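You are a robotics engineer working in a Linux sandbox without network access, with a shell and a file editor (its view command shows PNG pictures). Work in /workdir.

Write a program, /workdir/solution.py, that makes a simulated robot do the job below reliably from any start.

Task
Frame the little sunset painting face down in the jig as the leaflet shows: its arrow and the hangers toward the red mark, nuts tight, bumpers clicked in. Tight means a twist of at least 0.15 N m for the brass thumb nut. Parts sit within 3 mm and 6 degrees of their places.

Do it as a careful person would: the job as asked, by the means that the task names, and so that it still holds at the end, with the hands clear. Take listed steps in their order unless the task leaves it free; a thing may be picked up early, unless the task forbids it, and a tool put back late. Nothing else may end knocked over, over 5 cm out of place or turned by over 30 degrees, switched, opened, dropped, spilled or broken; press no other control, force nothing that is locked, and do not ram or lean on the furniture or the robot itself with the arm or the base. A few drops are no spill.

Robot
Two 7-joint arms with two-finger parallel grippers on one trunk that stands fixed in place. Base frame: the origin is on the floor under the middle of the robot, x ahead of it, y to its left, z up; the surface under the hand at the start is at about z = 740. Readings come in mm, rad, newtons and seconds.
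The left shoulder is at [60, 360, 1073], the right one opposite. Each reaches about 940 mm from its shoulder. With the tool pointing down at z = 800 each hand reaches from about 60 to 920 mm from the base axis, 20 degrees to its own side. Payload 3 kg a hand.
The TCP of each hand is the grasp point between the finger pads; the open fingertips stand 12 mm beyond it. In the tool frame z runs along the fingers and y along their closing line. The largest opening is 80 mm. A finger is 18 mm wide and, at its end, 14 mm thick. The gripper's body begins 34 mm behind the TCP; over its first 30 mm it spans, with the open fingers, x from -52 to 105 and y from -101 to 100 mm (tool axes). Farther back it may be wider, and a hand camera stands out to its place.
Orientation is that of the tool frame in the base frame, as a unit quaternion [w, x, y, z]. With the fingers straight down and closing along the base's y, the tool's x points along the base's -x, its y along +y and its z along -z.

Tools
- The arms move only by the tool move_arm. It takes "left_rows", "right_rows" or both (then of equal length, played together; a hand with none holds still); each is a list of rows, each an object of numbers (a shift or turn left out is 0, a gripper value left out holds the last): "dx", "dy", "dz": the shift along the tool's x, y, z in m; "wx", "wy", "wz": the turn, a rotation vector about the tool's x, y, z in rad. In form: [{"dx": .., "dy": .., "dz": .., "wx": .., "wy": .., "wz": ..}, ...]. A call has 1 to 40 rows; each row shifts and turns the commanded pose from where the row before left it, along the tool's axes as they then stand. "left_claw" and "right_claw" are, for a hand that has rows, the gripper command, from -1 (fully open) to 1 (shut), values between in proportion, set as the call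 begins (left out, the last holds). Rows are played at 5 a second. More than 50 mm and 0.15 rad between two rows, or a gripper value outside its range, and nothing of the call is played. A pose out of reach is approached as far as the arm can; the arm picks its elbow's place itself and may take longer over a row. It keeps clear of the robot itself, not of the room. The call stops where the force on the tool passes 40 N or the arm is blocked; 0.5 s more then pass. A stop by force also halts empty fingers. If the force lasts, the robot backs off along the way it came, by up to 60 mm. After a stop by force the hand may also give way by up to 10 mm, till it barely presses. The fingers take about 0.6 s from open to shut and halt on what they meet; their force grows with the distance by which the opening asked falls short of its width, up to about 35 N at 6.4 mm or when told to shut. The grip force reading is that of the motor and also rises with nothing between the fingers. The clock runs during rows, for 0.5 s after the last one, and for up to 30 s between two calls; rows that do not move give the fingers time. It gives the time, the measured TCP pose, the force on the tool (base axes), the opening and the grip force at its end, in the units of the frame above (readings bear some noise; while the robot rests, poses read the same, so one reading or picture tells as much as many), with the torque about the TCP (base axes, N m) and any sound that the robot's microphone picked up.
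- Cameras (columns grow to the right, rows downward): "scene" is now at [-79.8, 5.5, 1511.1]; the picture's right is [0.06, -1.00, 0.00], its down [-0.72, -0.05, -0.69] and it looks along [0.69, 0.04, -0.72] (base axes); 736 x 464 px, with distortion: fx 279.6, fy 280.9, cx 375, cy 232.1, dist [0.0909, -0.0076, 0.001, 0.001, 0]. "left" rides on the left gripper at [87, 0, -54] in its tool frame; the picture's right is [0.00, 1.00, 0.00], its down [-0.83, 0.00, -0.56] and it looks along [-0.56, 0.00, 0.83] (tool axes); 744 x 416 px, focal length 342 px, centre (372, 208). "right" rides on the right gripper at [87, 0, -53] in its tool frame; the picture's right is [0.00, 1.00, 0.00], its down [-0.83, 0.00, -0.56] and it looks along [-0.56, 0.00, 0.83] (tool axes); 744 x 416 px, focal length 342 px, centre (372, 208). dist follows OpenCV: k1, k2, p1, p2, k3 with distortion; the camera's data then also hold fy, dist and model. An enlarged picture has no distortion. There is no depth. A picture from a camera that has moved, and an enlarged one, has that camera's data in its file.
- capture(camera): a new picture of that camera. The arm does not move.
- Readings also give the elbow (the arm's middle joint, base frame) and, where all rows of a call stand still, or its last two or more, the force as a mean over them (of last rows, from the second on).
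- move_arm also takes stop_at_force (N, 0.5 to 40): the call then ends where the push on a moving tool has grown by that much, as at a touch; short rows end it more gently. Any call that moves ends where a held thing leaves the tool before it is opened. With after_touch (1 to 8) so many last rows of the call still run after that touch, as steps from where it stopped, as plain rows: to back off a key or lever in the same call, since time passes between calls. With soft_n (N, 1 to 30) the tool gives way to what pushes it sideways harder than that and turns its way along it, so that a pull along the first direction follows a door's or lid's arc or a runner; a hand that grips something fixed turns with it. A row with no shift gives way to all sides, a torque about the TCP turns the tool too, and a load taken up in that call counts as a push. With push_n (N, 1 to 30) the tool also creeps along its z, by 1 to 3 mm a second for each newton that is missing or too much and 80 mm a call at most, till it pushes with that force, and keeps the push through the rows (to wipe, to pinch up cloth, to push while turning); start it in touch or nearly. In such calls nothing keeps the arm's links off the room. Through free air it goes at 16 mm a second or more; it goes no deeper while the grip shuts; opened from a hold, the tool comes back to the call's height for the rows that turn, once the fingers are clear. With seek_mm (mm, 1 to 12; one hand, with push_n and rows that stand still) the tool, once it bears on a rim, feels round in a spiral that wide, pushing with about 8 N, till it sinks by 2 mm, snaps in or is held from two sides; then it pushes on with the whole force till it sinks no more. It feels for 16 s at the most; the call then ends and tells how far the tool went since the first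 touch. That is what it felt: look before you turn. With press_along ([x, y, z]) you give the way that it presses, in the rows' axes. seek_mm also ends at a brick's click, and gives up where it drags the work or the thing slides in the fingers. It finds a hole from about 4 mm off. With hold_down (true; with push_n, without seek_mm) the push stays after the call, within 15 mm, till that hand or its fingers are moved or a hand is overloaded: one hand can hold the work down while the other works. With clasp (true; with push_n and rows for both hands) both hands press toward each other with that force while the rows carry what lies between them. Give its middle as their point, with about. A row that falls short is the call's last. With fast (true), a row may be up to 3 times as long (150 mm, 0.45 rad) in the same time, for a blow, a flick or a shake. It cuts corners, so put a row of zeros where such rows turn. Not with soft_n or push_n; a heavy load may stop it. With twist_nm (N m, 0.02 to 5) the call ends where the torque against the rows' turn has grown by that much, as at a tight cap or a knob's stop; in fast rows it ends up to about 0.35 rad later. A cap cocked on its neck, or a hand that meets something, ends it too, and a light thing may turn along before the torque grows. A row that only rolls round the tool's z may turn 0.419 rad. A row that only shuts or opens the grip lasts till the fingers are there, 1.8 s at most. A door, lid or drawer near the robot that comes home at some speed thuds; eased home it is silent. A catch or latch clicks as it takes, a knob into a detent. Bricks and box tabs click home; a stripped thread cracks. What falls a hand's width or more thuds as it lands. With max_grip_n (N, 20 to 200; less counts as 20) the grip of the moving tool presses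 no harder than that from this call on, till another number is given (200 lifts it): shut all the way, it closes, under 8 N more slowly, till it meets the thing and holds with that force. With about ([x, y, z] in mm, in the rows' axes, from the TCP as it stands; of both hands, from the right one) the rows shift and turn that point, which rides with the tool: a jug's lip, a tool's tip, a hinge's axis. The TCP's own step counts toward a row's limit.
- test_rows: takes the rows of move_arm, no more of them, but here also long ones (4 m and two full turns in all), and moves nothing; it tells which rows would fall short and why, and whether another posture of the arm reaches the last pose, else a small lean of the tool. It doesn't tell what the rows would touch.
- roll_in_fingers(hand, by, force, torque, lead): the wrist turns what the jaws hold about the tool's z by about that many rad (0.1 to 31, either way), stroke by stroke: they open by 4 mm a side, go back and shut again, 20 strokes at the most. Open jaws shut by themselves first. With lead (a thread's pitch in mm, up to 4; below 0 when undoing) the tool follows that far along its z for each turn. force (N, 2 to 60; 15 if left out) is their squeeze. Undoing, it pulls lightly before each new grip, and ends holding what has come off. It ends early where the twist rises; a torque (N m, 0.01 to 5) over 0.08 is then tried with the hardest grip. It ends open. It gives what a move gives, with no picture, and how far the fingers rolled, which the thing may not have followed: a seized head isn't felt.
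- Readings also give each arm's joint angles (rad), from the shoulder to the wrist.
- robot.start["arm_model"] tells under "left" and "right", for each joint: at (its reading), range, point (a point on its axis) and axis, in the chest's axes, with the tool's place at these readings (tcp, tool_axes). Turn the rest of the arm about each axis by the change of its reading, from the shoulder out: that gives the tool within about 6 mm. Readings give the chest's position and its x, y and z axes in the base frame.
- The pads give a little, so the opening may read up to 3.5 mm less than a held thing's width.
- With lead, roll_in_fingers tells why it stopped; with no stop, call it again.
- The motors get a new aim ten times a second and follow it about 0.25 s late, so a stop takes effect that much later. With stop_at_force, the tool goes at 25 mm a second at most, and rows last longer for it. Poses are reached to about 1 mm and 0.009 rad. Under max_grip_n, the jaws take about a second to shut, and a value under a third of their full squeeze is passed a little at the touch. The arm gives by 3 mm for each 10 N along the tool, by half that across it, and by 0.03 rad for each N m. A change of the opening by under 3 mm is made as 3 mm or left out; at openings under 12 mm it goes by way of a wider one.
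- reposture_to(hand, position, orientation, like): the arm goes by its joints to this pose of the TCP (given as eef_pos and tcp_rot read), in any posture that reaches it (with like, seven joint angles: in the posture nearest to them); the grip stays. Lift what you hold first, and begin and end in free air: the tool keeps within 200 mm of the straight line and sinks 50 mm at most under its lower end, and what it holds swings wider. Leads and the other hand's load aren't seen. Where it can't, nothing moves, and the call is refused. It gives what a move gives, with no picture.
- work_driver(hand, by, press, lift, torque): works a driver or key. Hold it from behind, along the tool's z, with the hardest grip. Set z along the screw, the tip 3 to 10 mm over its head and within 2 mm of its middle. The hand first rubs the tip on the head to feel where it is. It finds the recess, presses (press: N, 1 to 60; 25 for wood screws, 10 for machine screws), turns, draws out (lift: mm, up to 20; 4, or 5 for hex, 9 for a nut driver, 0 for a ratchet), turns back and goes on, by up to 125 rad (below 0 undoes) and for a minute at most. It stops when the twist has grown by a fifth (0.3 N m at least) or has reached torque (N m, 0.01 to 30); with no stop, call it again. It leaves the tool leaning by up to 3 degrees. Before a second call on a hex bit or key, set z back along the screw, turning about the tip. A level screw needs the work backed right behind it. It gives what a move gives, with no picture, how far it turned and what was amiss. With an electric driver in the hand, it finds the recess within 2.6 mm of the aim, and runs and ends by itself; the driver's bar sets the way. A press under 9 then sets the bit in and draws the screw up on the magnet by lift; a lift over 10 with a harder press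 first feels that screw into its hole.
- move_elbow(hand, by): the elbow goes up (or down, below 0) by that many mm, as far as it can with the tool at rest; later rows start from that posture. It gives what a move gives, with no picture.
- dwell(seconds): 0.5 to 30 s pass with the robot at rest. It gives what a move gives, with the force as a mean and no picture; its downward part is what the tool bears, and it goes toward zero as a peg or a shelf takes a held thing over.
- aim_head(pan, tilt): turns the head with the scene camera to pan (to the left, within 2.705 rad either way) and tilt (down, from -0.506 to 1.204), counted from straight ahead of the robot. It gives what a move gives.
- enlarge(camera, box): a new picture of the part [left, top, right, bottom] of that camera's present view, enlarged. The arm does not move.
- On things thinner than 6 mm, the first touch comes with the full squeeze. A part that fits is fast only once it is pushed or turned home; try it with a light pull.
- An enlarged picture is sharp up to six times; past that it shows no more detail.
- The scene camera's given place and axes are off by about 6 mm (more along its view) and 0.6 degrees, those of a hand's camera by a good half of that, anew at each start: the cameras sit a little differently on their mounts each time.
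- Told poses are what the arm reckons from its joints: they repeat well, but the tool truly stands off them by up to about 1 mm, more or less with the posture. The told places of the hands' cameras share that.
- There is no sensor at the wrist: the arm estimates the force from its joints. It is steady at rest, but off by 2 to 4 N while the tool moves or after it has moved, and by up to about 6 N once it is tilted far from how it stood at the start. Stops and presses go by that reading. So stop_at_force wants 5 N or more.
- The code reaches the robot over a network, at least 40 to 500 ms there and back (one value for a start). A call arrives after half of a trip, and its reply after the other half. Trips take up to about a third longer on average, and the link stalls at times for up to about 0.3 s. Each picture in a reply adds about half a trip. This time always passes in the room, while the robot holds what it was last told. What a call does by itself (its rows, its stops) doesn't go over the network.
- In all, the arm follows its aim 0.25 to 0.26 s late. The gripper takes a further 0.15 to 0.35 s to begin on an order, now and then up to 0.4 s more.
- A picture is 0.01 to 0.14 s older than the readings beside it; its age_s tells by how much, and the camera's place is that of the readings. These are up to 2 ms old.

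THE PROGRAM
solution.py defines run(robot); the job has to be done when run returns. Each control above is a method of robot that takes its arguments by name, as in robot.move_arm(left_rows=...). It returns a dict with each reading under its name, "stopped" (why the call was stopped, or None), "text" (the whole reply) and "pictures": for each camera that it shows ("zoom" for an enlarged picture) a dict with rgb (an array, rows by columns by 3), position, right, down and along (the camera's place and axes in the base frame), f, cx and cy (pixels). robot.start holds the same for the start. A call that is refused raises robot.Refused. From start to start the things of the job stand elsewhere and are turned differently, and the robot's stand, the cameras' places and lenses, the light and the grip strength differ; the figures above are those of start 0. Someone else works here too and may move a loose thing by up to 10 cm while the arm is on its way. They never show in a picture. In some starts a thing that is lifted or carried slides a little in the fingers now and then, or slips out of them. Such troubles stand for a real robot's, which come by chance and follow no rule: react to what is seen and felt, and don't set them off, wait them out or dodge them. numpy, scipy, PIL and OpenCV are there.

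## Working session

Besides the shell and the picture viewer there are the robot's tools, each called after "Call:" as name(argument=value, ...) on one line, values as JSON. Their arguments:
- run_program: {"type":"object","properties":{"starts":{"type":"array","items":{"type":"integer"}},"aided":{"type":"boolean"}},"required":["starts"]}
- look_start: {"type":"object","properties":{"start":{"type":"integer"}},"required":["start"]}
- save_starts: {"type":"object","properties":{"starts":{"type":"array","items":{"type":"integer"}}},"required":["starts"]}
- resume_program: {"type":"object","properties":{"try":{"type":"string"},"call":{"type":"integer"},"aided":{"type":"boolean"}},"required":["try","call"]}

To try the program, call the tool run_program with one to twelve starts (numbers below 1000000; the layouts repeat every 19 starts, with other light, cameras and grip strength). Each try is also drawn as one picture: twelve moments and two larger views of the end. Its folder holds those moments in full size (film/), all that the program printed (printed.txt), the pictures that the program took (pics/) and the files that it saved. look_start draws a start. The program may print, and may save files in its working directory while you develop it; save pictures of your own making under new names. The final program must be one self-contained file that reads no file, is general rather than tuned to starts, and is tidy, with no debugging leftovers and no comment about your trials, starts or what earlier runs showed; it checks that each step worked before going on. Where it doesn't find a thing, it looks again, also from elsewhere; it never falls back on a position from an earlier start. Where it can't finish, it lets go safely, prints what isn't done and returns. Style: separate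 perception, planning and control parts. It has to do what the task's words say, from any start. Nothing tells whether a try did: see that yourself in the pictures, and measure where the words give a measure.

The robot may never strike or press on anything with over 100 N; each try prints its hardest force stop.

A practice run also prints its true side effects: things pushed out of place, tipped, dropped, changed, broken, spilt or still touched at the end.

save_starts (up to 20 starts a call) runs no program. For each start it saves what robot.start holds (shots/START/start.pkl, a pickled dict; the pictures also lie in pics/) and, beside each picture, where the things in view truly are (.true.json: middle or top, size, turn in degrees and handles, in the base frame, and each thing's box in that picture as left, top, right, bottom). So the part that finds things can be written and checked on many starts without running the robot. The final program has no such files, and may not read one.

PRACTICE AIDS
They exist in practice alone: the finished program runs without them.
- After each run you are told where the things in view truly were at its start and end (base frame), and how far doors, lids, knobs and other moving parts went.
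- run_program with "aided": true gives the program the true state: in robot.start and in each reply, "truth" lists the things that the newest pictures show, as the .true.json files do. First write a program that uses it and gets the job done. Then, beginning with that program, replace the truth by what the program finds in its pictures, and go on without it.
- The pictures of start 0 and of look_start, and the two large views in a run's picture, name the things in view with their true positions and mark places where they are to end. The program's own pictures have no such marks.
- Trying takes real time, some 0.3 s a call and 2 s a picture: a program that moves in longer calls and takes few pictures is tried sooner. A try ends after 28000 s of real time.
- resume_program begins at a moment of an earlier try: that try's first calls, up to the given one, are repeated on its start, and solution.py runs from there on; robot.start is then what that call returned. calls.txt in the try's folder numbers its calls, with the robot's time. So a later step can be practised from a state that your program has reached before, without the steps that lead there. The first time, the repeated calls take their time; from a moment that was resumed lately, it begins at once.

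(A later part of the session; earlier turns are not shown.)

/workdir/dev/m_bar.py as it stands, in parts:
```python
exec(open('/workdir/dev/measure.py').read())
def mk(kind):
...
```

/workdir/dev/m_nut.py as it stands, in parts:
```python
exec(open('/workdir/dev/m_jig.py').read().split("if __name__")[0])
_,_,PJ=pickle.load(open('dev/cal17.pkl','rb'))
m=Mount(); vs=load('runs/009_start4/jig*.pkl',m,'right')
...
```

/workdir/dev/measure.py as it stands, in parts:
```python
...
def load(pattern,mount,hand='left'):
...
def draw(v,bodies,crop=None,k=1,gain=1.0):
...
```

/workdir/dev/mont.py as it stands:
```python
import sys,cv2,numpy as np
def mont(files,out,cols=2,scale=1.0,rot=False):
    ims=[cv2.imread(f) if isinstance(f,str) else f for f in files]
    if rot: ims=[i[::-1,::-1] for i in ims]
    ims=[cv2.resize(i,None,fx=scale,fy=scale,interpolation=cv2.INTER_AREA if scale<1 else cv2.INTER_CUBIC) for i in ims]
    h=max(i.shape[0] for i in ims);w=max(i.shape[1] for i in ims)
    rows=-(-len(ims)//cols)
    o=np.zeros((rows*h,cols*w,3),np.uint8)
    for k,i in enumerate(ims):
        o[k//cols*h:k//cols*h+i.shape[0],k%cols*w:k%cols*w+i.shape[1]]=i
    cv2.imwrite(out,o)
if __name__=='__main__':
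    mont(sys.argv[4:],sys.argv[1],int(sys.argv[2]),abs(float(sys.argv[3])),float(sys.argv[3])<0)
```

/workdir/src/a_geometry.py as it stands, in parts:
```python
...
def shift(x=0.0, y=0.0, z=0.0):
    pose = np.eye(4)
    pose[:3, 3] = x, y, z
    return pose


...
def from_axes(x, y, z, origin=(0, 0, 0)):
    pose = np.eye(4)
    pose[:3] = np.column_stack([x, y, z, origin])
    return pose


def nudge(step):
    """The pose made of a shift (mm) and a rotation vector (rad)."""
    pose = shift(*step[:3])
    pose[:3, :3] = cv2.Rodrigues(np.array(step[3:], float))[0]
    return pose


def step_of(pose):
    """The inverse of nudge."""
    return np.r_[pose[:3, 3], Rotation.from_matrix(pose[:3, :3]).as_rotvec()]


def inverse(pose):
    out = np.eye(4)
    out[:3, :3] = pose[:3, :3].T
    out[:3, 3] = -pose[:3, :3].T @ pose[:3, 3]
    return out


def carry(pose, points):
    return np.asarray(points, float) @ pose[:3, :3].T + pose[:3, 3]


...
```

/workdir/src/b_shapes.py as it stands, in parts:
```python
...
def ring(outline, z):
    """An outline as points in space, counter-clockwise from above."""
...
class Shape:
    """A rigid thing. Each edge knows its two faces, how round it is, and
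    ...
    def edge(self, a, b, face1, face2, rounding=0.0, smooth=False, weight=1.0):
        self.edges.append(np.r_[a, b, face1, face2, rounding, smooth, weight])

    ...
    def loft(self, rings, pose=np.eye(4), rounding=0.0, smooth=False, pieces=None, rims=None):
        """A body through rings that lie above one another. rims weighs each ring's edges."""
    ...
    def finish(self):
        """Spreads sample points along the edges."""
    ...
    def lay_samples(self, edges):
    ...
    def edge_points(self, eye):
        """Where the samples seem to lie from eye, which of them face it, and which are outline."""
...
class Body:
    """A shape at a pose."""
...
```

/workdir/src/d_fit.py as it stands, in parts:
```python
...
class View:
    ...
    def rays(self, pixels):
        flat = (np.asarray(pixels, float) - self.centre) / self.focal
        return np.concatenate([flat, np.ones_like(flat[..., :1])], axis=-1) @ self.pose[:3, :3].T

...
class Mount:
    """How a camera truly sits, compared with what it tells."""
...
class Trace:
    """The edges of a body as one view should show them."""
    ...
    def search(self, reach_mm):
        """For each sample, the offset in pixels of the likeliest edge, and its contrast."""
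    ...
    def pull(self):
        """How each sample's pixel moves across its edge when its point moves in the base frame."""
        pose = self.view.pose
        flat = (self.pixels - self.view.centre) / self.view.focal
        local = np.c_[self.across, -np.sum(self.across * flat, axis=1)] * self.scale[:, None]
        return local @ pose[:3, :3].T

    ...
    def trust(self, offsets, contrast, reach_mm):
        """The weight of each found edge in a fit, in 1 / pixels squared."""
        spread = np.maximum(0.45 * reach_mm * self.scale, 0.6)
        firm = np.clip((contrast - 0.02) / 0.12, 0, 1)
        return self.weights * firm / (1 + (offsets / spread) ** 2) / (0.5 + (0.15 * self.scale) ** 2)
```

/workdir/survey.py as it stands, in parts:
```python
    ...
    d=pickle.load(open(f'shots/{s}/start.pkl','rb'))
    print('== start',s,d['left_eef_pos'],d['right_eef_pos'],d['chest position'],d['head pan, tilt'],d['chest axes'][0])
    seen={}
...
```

View /workdir/pics/m.png

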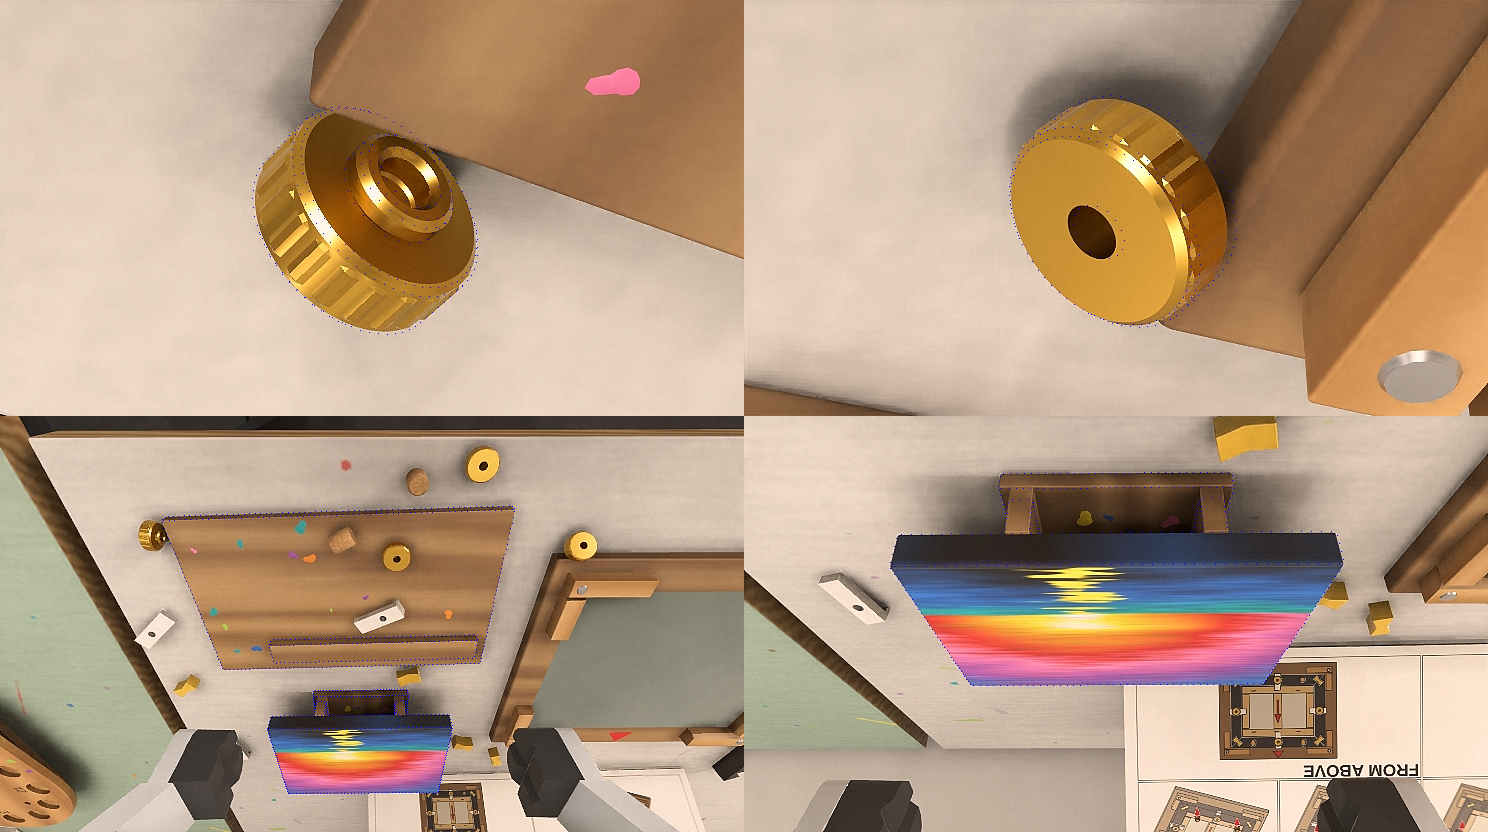

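View /workdir/pics/m2.png

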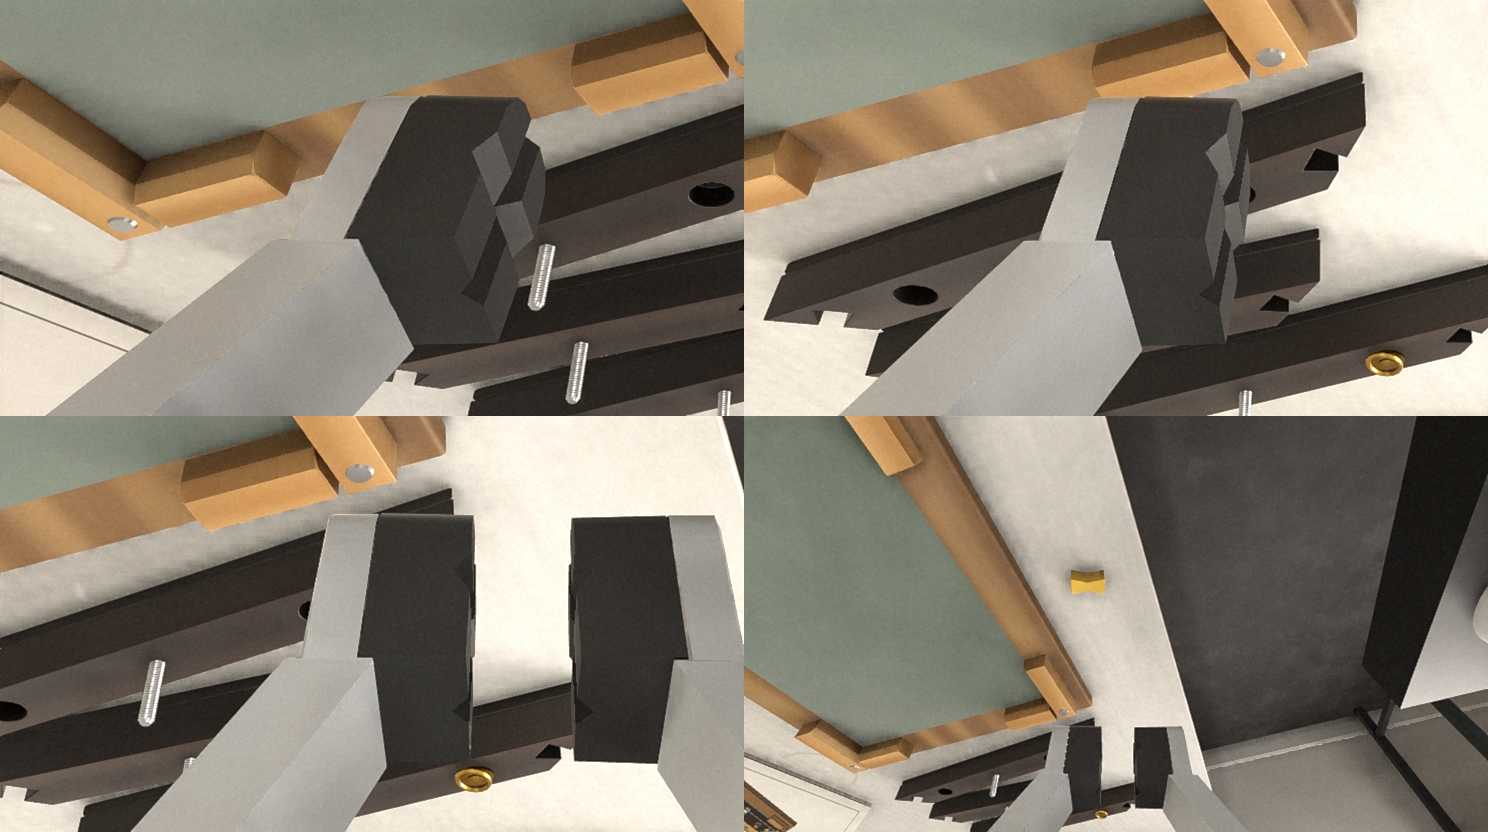

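```bash
cd /workdir
cat > dev/m_fing.py <<'E'
exec(open('/workdir/dev/measure.py').read())
m=Mount(); m.correction,JP,_=pickle.load(open('dev/cal17.pkl','rb'))
al=load('runs/008_start17/*.pkl',m)
rel=np.array([step_of(inverse(v.tool)@v.told) for v in al]); print(rel.mean(0).round(4),rel.std(0).round(4))
CAM=nudge(rel.mean(0))
vs=load('runs/008_start17/fing*.pkl',m)
def fingers(p,w):
    s=Shape(1.0)
    for k in (-1,1):
        a,t,b,r=p['a'],p['t'],p['b'],p['r']
        arc=[(a-r+r*math.cos(q),t-r+r*math.sin(q)) for q in np.radians([0,22.5,45,67.5,90])]
        out=[(a,b)]+arc+[(-x,z) for x,z in arc[::-1]]+[(-a,b)]
        pose=from_axes(X,Z,-Y)
        y=lambda *v: sorted(-k*(w/2+u) for u in v)
        s.loft([ring(out,u) for u in y(p['y0'],p['y1'],p['y2'])],pose=pose,smooth=True)
        e=k*(w/2)
        s.edge((a,e+k*p['y0'],b),(a,e+k*p['s0'],b),X,-Z,weight=0.3)
        A=[(sx*p['sa'],e+k*u,b) for sx in (-1,1) for u in (p['s0'],p['s1'])]
        Bq=[(sx*p['sb'],e+k*u,-26) for sx in (-1,1) for u in (p['u0'],p['u1'])]
        lo=ring([Bq[i][:2] for i in (0,1,3,2)],-26); hi=ring([A[i][:2] for i in (0,1,3,2)],b)
        s.loft([lo,hi],rims=(0,1))
    return s.finish()
P=dict(a=9,t=12,b=-7,r=5,y0=-1,y1=8.5,y2=13.5,sa=9,sb=10.5,s0=7,s1=16,u0=19,u1=27)
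# a rigid tool: all views share one body pose
I=Body(None,np.eye(4))
for v in vs: v.told=CAM.copy(); v.screens=[]
def run(free,reaches):
    for reach in reaches:
        H=np.eye(len(free))*0.3; g=np.zeros(len(free)); res=[]
        for v in vs:
            I.shape=fingers(P,round(v.width)); t=Trace(v,I)
            off,con=t.search(reach); w=t.trust(off,con,reach); J=[]
            for n in free:
                s=fingers(dict(P,**{n:P[n]+.01}),round(v.width)); s.owner,s.share=I.shape.owner,I.shape.share; s.lay_samples(s.edges)
                J.append(np.sum((s.edge_points(v.eye)[0][t.chosen]-t.local)/.01*t.pull(),1))
            J=np.array(J).T; H+=J.T@(J*w[:,None]); g+=J.T@(w*off); res.append(np.c_[off/t.scale,w])
        for n,d in zip(free,np.linalg.solve(H,g)): P[n]+=d
    res=np.vstack(res); print(np.sqrt(np.average(res[:,0]**2,weights=res[:,1])).round(3),{k:round(float(x),2) for k,x in P.items()})
run(list(P),(2,1.5,1,1,.7,.5,.3,.3)); print([v.width for v in vs[::3]])
ims=[]
for i in (1,13):
    I.shape=fingers(P,round(vs[i].width)); ims.append(draw(vs[i],[I],gain=1.3))
mont(ims,'pics/m.png',2,1)
# hand outline as seen by the other camera
m2=Mount()
for name,ax in (('h_side',0),('h_front',1)):
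    v=load(f'runs/006_start19/{name}.pkl',m2,'right')[0]; q=v.st['left_tcp_rot']; T=shift(*v.st['left_eef_pos']); T[:3,:3]=Rotation.from_quat(q[1:]+q[:1]).as_matrix()
    def loc(px,depth):
        o=carry(inverse(T),v.eye); d=v.rays(px)@T[:3,:3]; j=1-ax; return (o+d*(depth*np.sign(o[j])-o[j])/d[j]).round(1)
    if ax==0: print('tip',loc((368,128),34),'box',loc((275,235),21),loc((315,235),21),loc((275,298),21),loc((283,226),-21),'cam',[loc(p,14) for p in ((527,232),(562,271),(494,256),(528,293))],'body',loc((323,300),90),loc((417,300),90),loc((335,228),90),'wrist',loc((293,345),0),loc((446,345),0))
    else: print('box',loc((335,240),52),loc((402,317),52),'body',loc((187,240),15),loc((548,240),15),loc((370,206),15),loc((370,345),25),'conn',loc((203,390),20))
E
python3 dev/m_fing.py
```

```text
[ 86.5636   0.3591 -53.9902  -0.4683  -0.4676   1.5196] [0.4284 0.3074 0.1457 0.0012 0.001  0.0009]
0.145 {'a': 8.37, 't': 10.52, 'b': -6.48, 'r': 2.58, 'y0': -0.22, 'y1': 9.48, 'y2': 14.52, 'sa': 8.75, 'sb': 10.82, 's0': 7.85, 's1': 15.54, 'u0': 18.52, 'u1': 26.3}
[80.0, 60.1, 40.2, 19.9, 10.1]
tip [ -2.2 -34.    9.7] box [-51.7 -21.  -46.3] [-30.5 -21.  -46.3] [-51.5 -21.  -79.5] [-55.9  21.  -47.6] cam [array([ 84.8, -14. , -45.9]), array([103.7, -14. , -67.1]), array([ 66.6, -14. , -59. ]), array([ 85., -14., -79.])] body [-18.6 -90.  -59.2] [ 16.7 -90.  -59.2] [-14.2 -90.  -32.3] wrist [ -45.6    0.  -112.7] [  42.4    0.  -112.8]
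box [-52.   17.1 -45.4] [-52.  -13.9 -80.4] body [-15.  100.4 -52.3] [-15.  -95.8 -51.3] [-15.    1.1 -33.3] [ -25.     0.7 -104. ] conn [ -20.    88.5 -129.9]
```

View /workdir/pics/m.png

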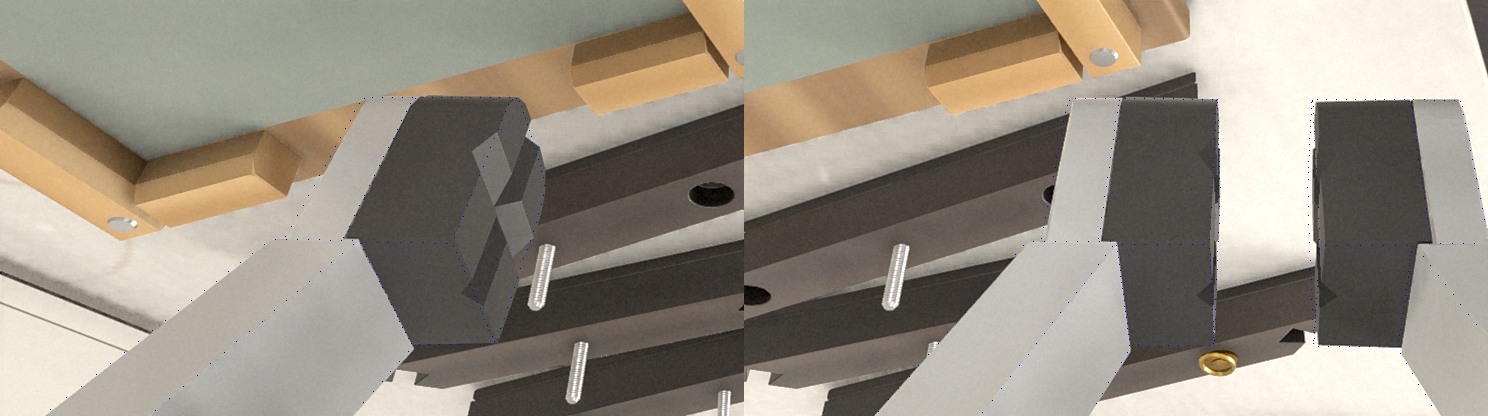

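```bash
cd /workdir; ls -la . src dev runs
```

```text
.:
total 72
drwxr-xr-x  8 agent agent  4096 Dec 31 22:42 .
drwxr-xr-x 22 root  root   4096 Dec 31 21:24 ..
drwxr-xr-x  2 agent agent  4096 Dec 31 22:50 dev
drwxr-xr-x  2 agent agent  4096 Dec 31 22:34 pics
drwxr-xr-x 10 agent agent  4096 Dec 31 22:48 runs
drwxr-xr-x 21 agent agent  4096 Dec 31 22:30 shots
-rw-r--r--  1 agent agent  3640 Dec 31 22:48 solution.py
drwxr-xr-x  2 agent agent  4096 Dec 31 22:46 src
drwxr-xr-x  3 agent agent  4096 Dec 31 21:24 start0
-rw-r--r--  1 agent agent   650 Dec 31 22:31 survey.py
-rw-r--r--  1 agent agent 28669 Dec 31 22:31 survey.txt

dev:
total 64
drwxr-xr-x 2 agent agent 4096 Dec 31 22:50 .
drwxr-xr-x 8 agent agent 4096 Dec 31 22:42 ..
-rw-r--r-- 1 agent agent 1038 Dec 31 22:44 ba.py
-rw-r--r-- 1 agent agent 2638 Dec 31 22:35 base0.py
-rw-r--r-- 1 agent agent 1070 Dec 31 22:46 cal17.pkl
-rw-r--r-- 1 agent agent  440 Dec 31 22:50 cal4.pkl
-rw-r--r-- 1 agent agent 1400 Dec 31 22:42 collect1.py
-rw-r--r-- 1 agent agent 1046 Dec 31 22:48 collect2.py
-rw-r--r-- 1 agent agent 1932 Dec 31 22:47 m_bar.py
-rw-r--r-- 1 agent agent 3217 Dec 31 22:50 m_fing.py
-rw-r--r-- 1 agent agent 1719 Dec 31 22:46 m_jig.py
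-rw-r--r-- 1 agent agent  653 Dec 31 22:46 m_jig2.py
-rw-r--r-- 1 agent agent 3120 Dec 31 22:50 m_nut.py
-rw-r--r-- 1 agent agent 1566 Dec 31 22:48 m_small.py
-rw-r--r-- 1 agent agent 4082 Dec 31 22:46 measure.py
-rw-r--r-- 1 agent agent  693 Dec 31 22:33 mont.py

runs:
total 48
drwxr-xr-x 10 agent agent  4096 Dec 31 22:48 .
drwxr-xr-x  8 agent agent  4096 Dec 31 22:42 ..
drwxr-xr-x  4 agent agent  4096 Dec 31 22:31 002_start0
drwxr-xr-x  4 agent agent  4096 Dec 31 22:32 003_start0
drwxr-xr-x  4 agent agent  4096 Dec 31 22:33 004_start0
drwxr-xr-x  4 agent agent  4096 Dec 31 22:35 005_start0
drwxr-xr-x  4 agent agent  4096 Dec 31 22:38 006_start19
drwxr-xr-x  4 agent agent  4096 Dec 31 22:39 007_start19
drwxr-xr-x  4 agent agent 12288 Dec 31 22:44 008_start17
drwxr-xr-x  4 agent agent  4096 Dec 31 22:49 009_start4

src:
total 28
drwxr-xr-x 2 agent agent 4096 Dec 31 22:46 .
drwxr-xr-x 8 agent agent 4096 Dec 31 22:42 ..
-rw-r--r-- 1 agent agent 2427 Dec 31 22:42 a_geometry.py
-rw-r--r-- 1 agent agent 7773 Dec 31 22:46 b_shapes.py
-rw-r--r-- 1 agent agent 6164 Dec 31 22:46 d_fit.py
```

```bash
cd /workdir; cat src/a_geometry.py src/b_shapes.py src/d_fit.py
```

```text
import itertools
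import math
from dataclasses import dataclass, field

import cv2
import numpy as np
from scipy import ndimage
from scipy.spatial import ConvexHull
from scipy.spatial.transform import Rotation

# =============================================================================
# Geometry. Lengths are in mm, angles in degrees, poses are 4 x 4 matrices.
# =============================================================================

X, Y, Z = np.eye(3)


def unit(v):
    v = np.asarray(v, float)
    return v / np.maximum(np.linalg.norm(v, axis=-1, keepdims=True), 1e-12)


def shift(x=0.0, y=0.0, z=0.0):
    pose = np.eye(4)
    pose[:3, 3] = x, y, z
    return pose


def turn(axis, degrees):
    pose = np.eye(4)
    pose[:3, :3] = cv2.Rodrigues(unit(axis) * math.radians(degrees))[0]
    return pose


def from_axes(x, y, z, origin=(0, 0, 0)):
    pose = np.eye(4)
    pose[:3] = np.column_stack([x, y, z, origin])
    return pose


def nudge(step):
    """The pose made of a shift (mm) and a rotation vector (rad)."""
    pose = shift(*step[:3])
    pose[:3, :3] = cv2.Rodrigues(np.array(step[3:], float))[0]
    return pose


def step_of(pose):
    """The inverse of nudge."""
    return np.r_[pose[:3, 3], Rotation.from_matrix(pose[:3, :3]).as_rotvec()]


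def inverse(pose):
    out = np.eye(4)
    out[:3, :3] = pose[:3, :3].T
    out[:3, 3] = -pose[:3, :3].T @ pose[:3, 3]
    return out


def carry(pose, points):
    return np.asarray(points, float) @ pose[:3, :3].T + pose[:3, 3]


def placed(pose, origin):
    """The pose with the same orientation at another origin."""
    out = pose.copy()
    out[:3, 3] = origin
    return out


def angle_between(a, b):
    return math.degrees(math.acos(np.clip(unit(a) @ unit(b), -1, 1)))


def angle_apart(a, b):
    """The angle between the orientations of two poses."""
    return math.degrees(math.acos(np.clip((np.sum(a[:3, :3] * b[:3, :3]) - 1) / 2, -1, 1)))


def distance(a, b):
    return float(np.linalg.norm(a[:3, 3] - b[:3, 3]))


def heading(direction):
    return math.degrees(math.atan2(direction[1], direction[0]))


def swing(a, b):
    """The least turn that takes direction a to direction b."""
    axis = np.cross(a, b)
    if np.linalg.norm(axis) < 1e-9:
        axis = np.cross(a, X if abs(unit(a)[0]) < 0.9 else Y)
    return turn(axis, angle_between(a, b))


DOWN = turn(Y, 180)  # the tool pointing down, its camera toward the robot


# =============================================================================
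# Shapes: convex solids for hiding and touching, and edges for matching pictures.
# =============================================================================

class Solid:
    """A convex solid, held as the planes that bound it."""

    def __init__(self, corners):
        self.corners = np.asarray(corners, float)
        planes = ConvexHull(self.corners).equations
        self.planes = planes[np.unique(np.round(planes, 4), axis=0, return_index=True)[1]]
        self.middle = (self.corners.min(0) + self.corners.max(0)) / 2
        self.radius = np.linalg.norm(self.corners - self.middle, axis=1).max()

    def gap(self, points):
        """How far each point is outside at least; below zero it is inside."""
        return (points @ self.planes[:, :3].T + self.planes[:, 3]).max(-1)

    def hides(self, points, eye):
        """Which points lie behind the solid as seen from eye."""
        rays = eye - points
        length2 = np.sum(rays * rays, axis=1)
        along = np.clip(np.sum((self.middle - points) * rays, axis=1) / length2, 0, 1)
        near = np.linalg.norm(points + along[:, None] * rays - self.middle, axis=1) < self.radius
        hidden = np.zeros(len(points), bool)
        if near.any():
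            start = points[near] @ self.planes[:, :3].T + self.planes[:, 3] + 0.03
            rate = rays[near] @ self.planes[:, :3].T
            rate = np.where(np.abs(rate) < 1e-9, 1e-9, rate)
            cross = -start / rate
            enter = np.where(rate < 0, cross, 0).max(1)
            leave = np.where(rate > 0, cross, 1).min(1)
            hidden[near] = np.minimum(leave, 1) > np.maximum(enter, 0)
        return hidden


def box_corners(x, y, z):
    return np.array(list(itertools.product(x, y, z)), float)


def rectangle(x, y):
    return np.array([(x[0], y[0]), (x[1], y[0]), (x[1], y[1]), (x[0], y[1])], float)


def circle(radius, x=0.0, y=0.0, sides=32):
    angles = np.arange(sides) * 2 * np.pi / sides
    fair = radius * (1 + (np.pi / sides) ** 2 / 3)
    return np.c_[x + fair * np.cos(angles), y + fair * np.sin(angles)]


def ring(outline, z):
    """An outline as points in space, counter-clockwise from above."""
    outline = np.asarray(outline, float)
    ahead = np.roll(outline, -1, axis=0)
    if np.sum(outline[:, 0] * ahead[:, 1] - outline[:, 1] * ahead[:, 0]) < 0:
        outline = outline[::-1]
    return np.c_[outline, np.full(len(outline), z)]


class Shape:
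    """A rigid thing. Each edge knows its two faces, how round it is, and
    whether it shows only as an outline (on a curved wall)."""

    def __init__(self, spacing):
        self.spacing = spacing
        self.solids = []
        self.edges = []

    def edge(self, a, b, face1, face2, rounding=0.0, smooth=False, weight=1.0):
        self.edges.append(np.r_[a, b, face1, face2, rounding, smooth, weight])

    def solid(self, corners, pose=np.eye(4)):
        self.solids.append(Solid(carry(pose, corners)))

    def loft(self, rings, pose=np.eye(4), rounding=0.0, smooth=False, pieces=None, rims=None):
        """A body through rings that lie above one another. rims weighs each ring's edges."""
        rings = [carry(pose, r) for r in rings]
        count, up = len(rings[0]), pose[:3, 2]
        walls = [unit(np.cross(np.roll(low, -1, axis=0) - low, high - low))
                 for low, high in zip(rings, rings[1:])]
        faces = [np.tile(-up, (count, 1))] + walls + [np.tile(up, (count, 1))]
        for k, points in enumerate(rings):
            weight = 1.0 if rims is None else rims[k]
            for i in range(count):
                if weight:
                    self.edge(points[i], points[(i + 1) % count], faces[k][i], faces[k + 1][i],
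                              rounding, weight=weight)
                if k + 1 < len(rings):
                    self.edge(points[i], rings[k + 1][i], walls[k][i - 1], walls[k][i],
                              0.0 if smooth else rounding, smooth)
        for piece in pieces or [range(count)]:
            self.solid(np.vstack([points[list(piece)] for points in rings]))

    def prism(self, outline, z, **options):
        self.loft([ring(outline, z[0]), ring(outline, z[1])], **options)

    def lathe(self, profile, x=0.0, y=0.0, sides=32, **options):
        self.loft([ring(circle(r, x, y, sides), z) for r, z in profile], smooth=True, **options)

    def mark(self, outline, z, face=Z, weight=1.0):
        """An outline that lies flat in a face: a print, or the rim of a hole."""
        points = ring(outline, z)
        for a, b in zip(points, np.roll(points, -1, axis=0)):
            self.edge(a, b, face, face, weight=weight)

    def finish(self):
        """Spreads sample points along the edges."""
        self.edges = edges = np.array(self.edges).reshape(-1, 15)
        lengths = np.linalg.norm(edges[:, 3:6] - edges[:, :3], axis=1)
        counts = np.maximum(1, np.round(lengths / self.spacing)).astype(int)
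        self.owner = np.repeat(np.arange(len(edges)), counts)
        self.share = np.concatenate([(np.arange(n) + 0.5) / n for n in counts] or [[]])
        self.lay_samples(edges)
        self.corners = np.vstack([s.corners for s in self.solids])
        self.middle = (self.corners.min(0) + self.corners.max(0)) / 2
        self.radius = np.linalg.norm(self.corners - self.middle, axis=1).max()
        return self

    def lay_samples(self, edges):
        rows = edges[self.owner]
        span = rows[:, 3:6] - rows[:, :3]
        self.tangents = unit(span)
        self.face1, self.face2 = rows[:, 6:9], rows[:, 9:12]
        self.bisectors = unit(self.face1 + self.face2)
        self.rounding, self.smooth = rows[:, 12], rows[:, 13] > 0
        self.sharp_points = rows[:, :3] + self.share[:, None] * span
        inset = self.rounding / np.sum(self.bisectors * self.face1, axis=1)
        self.cores = self.sharp_points - inset[:, None] * self.bisectors
        pitch = np.linalg.norm(span, axis=1) / np.bincount(self.owner)[self.owner]
        self.weights = rows[:, 14] * np.minimum(1.0, pitch / self.spacing)

    def hides(self, points, eye):
        hidden = np.zeros(len(points), bool)
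        for solid in self.solids:
            hidden |= solid.hides(points, eye)
        return hidden

    def edge_points(self, eye):
        """Where the samples seem to lie from eye, which of them face it, and which are outline."""
        sight = unit(eye - self.cores)
        front1 = np.sum(sight * self.face1, axis=1) > 0
        front2 = np.sum(sight * self.face2, axis=1) > 0
        outline = front1 != front2
        grazing = unit(np.cross(sight, self.tangents))
        grazing *= np.sign(np.sum(grazing * self.bisectors, axis=1))[:, None]
        points = self.cores + self.rounding[:, None] * np.where(outline[:, None], grazing, self.bisectors)
        return points, outline | (front1 & ~self.smooth), outline

    def visible(self, eye):
        """The samples that show from eye: their numbers, places and whether they are outline."""
        points, facing, outline = self.edge_points(eye)
        chosen = np.flatnonzero(facing)
        chosen = chosen[~self.hides(self.sharp_points[chosen], eye)]
        return chosen, points[chosen], outline[chosen]


@dataclass(eq=False)
class Body:
    """A shape at a pose."""
    shape: Shape
    pose: np.ndarray

    @property
    def middle(self):
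        return carry(self.pose, self.shape.middle)

    def hides(self, points, eye):
        local = inverse(self.pose)
        return self.shape.hides(carry(local, points), carry(local, eye))

    def gap(self, points):
        local = carry(inverse(self.pose), points)
        return np.min([solid.gap(local) for solid in self.shape.solids], axis=0)


# =============================================================================
# Perception: pictures, and fitting shapes to the edges in them.
# =============================================================================

class View:
    """One picture without distortion, with the pose of its camera."""

    def __init__(self, picture, mount, screens=()):
        self.rgb = picture["rgb"].astype(np.float32)
        self.image = cv2.GaussianBlur(self.rgb, (0, 0), 0.7)
        self.size = np.array(self.rgb.shape[1::-1])
        self.focal = picture["f"]
        self.centre = np.array([picture["cx"], picture["cy"]]) - 0.5
        left, _, right = np.linalg.svd(np.column_stack([picture["right"], picture["down"], picture["along"]]))
        self.told = from_axes(*(left @ right).T, picture["position"])
        self.mount = mount            # holds the correction of the told pose
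        self.screens = list(screens)  # bodies that stand in the way, such as the fingers

    @property
    def pose(self):
        return self.told @ self.mount.correction

    @property
    def eye(self):
        return self.pose[:3, 3]

    def project(self, points):
        local = carry(inverse(self.pose), points)
        return self.focal * local[..., :2] / np.maximum(local[..., 2:], 1.0) + self.centre

    def rays(self, pixels):
        flat = (np.asarray(pixels, float) - self.centre) / self.focal
        return np.concatenate([flat, np.ones_like(flat[..., :1])], axis=-1) @ self.pose[:3, :3].T

    def onto(self, pixels, height):
        """Where pixels meet a level plane."""
        rays = self.rays(pixels)
        return self.eye + rays * ((height - self.eye[2]) / np.minimum(rays[..., 2:], -1e-3))

    def scale(self, points):
        """Pixels per mm at points."""
        return self.focal / np.maximum((points - self.eye) @ self.pose[:3, 2], 1.0)

    def shows(self, points, margin=3, screens=()):
        """Which points are in the picture and not behind something."""
        pixels = self.project(points)
        shown = np.all((pixels > margin) & (pixels < self.size - 1 - margin), axis=1)
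        shown &= (points - self.eye) @ self.pose[:3, 2] > 20
        for body in (*self.screens, *screens):
            if shown.any():
                shown[shown] = ~body.hides(points[shown], self.eye)
        return shown

    def colours(self, pixels):
        pixels = np.asarray(pixels, np.float32)
        if pixels.size == 0:
            return np.zeros(pixels.shape[:-1] + (3,), np.float32)
        grid = pixels.reshape(len(pixels), -1, 2)
        found = cv2.remap(self.image, grid, None, cv2.INTER_LINEAR, borderMode=cv2.BORDER_REPLICATE)
        return found.reshape(pixels.shape[:-1] + (3,))


class Mount:
    """How a camera truly sits, compared with what it tells."""

    def __init__(self):
        self.correction = np.eye(4)


class Trace:
    """The edges of a body as one view should show them."""

    def __init__(self, view, body, screens=()):
        self.view, self.body = view, body
        chosen, local, outline = body.shape.visible(carry(inverse(body.pose), view.eye))
        shown = view.shows(carry(body.pose, local), screens=screens)
        self.chosen, self.local, self.outline = chosen[shown], local[shown], outline[shown]
        self.points = carry(body.pose, self.local)
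        self.pixels = view.project(self.points)
        ahead = view.project(self.points + 0.1 * body.shape.tangents[self.chosen] @ body.pose[:3, :3].T)
        self.scale = view.scale(self.points)
        seen_length = np.linalg.norm(ahead - self.pixels, axis=1) / (0.1 * self.scale)
        self.along = unit(ahead - self.pixels)
        self.across = self.along[:, ::-1] * (-1, 1)
        self.weights = body.shape.weights[self.chosen] * np.minimum(1.0, seen_length)

    def search(self, reach_mm):
        """For each sample, the offset in pixels of the likeliest edge, and its contrast."""
        if not len(self.pixels):
            return np.zeros(0), np.zeros(0)
        reach = np.clip(reach_mm * self.scale, 1.5, 45)
        steps = np.arange(-math.ceil(reach.max()) - 2, math.ceil(reach.max()) + 3)
        lines = self.pixels[:, None] + steps[None, :, None] * self.across[:, None]
        width = np.clip(0.4 * self.body.shape.spacing * self.scale, 1.0, 5.0)[:, None] * self.along
        profile = sum(self.view.colours(lines + k * width[:, None]) for k in (-1, -0.5, 0, 0.5, 1)) / 5
        slope = np.linalg.norm(profile[:, 2:] - profile[:, :-2], axis=2)
        contrast = slope / (profile[:, 1:-1].mean(2) + 25)
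        before, here, after = slope[:, :-2], slope[:, 1:-1], slope[:, 2:]
        offsets = steps[2:-2] + 0.5 * (before - after) / np.minimum(before - 2 * here + after, -1e-6)
        peaks = (here >= before) & (here > after) & (np.abs(offsets) <= reach[:, None])
        merit = np.where(peaks, np.sqrt(contrast[:, 1:-1]), 0)
        merit *= np.exp(-0.5 * np.minimum((offsets / reach[:, None]) ** 2, 4) * 1.5)
        best = (np.arange(len(merit)), merit.argmax(1))
        found = merit[best] > 0
        return np.where(found, offsets[best], 0), np.where(found, contrast[:, 1:-1][best], 0)

    def pull(self):
        """How each sample's pixel moves across its edge when its point moves in the base frame."""
        pose = self.view.pose
        flat = (self.pixels - self.view.centre) / self.view.focal
        local = np.c_[self.across, -np.sum(self.across * flat, axis=1)] * self.scale[:, None]
        return local @ pose[:3, :3].T

    def body_slopes(self):
        pull = self.pull() @ self.body.pose[:3, :3]
        return np.c_[pull, np.cross(self.local, pull)]

    def camera_slopes(self):
        pose = self.view.pose
        pull = self.pull() @ pose[:3, :3]
        return -np.c_[pull, np.cross(carry(inverse(pose), self.points), pull)]

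    def trust(self, offsets, contrast, reach_mm):
        """The weight of each found edge in a fit, in 1 / pixels squared."""
        spread = np.maximum(0.45 * reach_mm * self.scale, 0.6)
        firm = np.clip((contrast - 0.02) / 0.12, 0, 1)
        return self.weights * firm / (1 + (offsets / spread) ** 2) / (0.5 + (0.15 * self.scale) ** 2)
```

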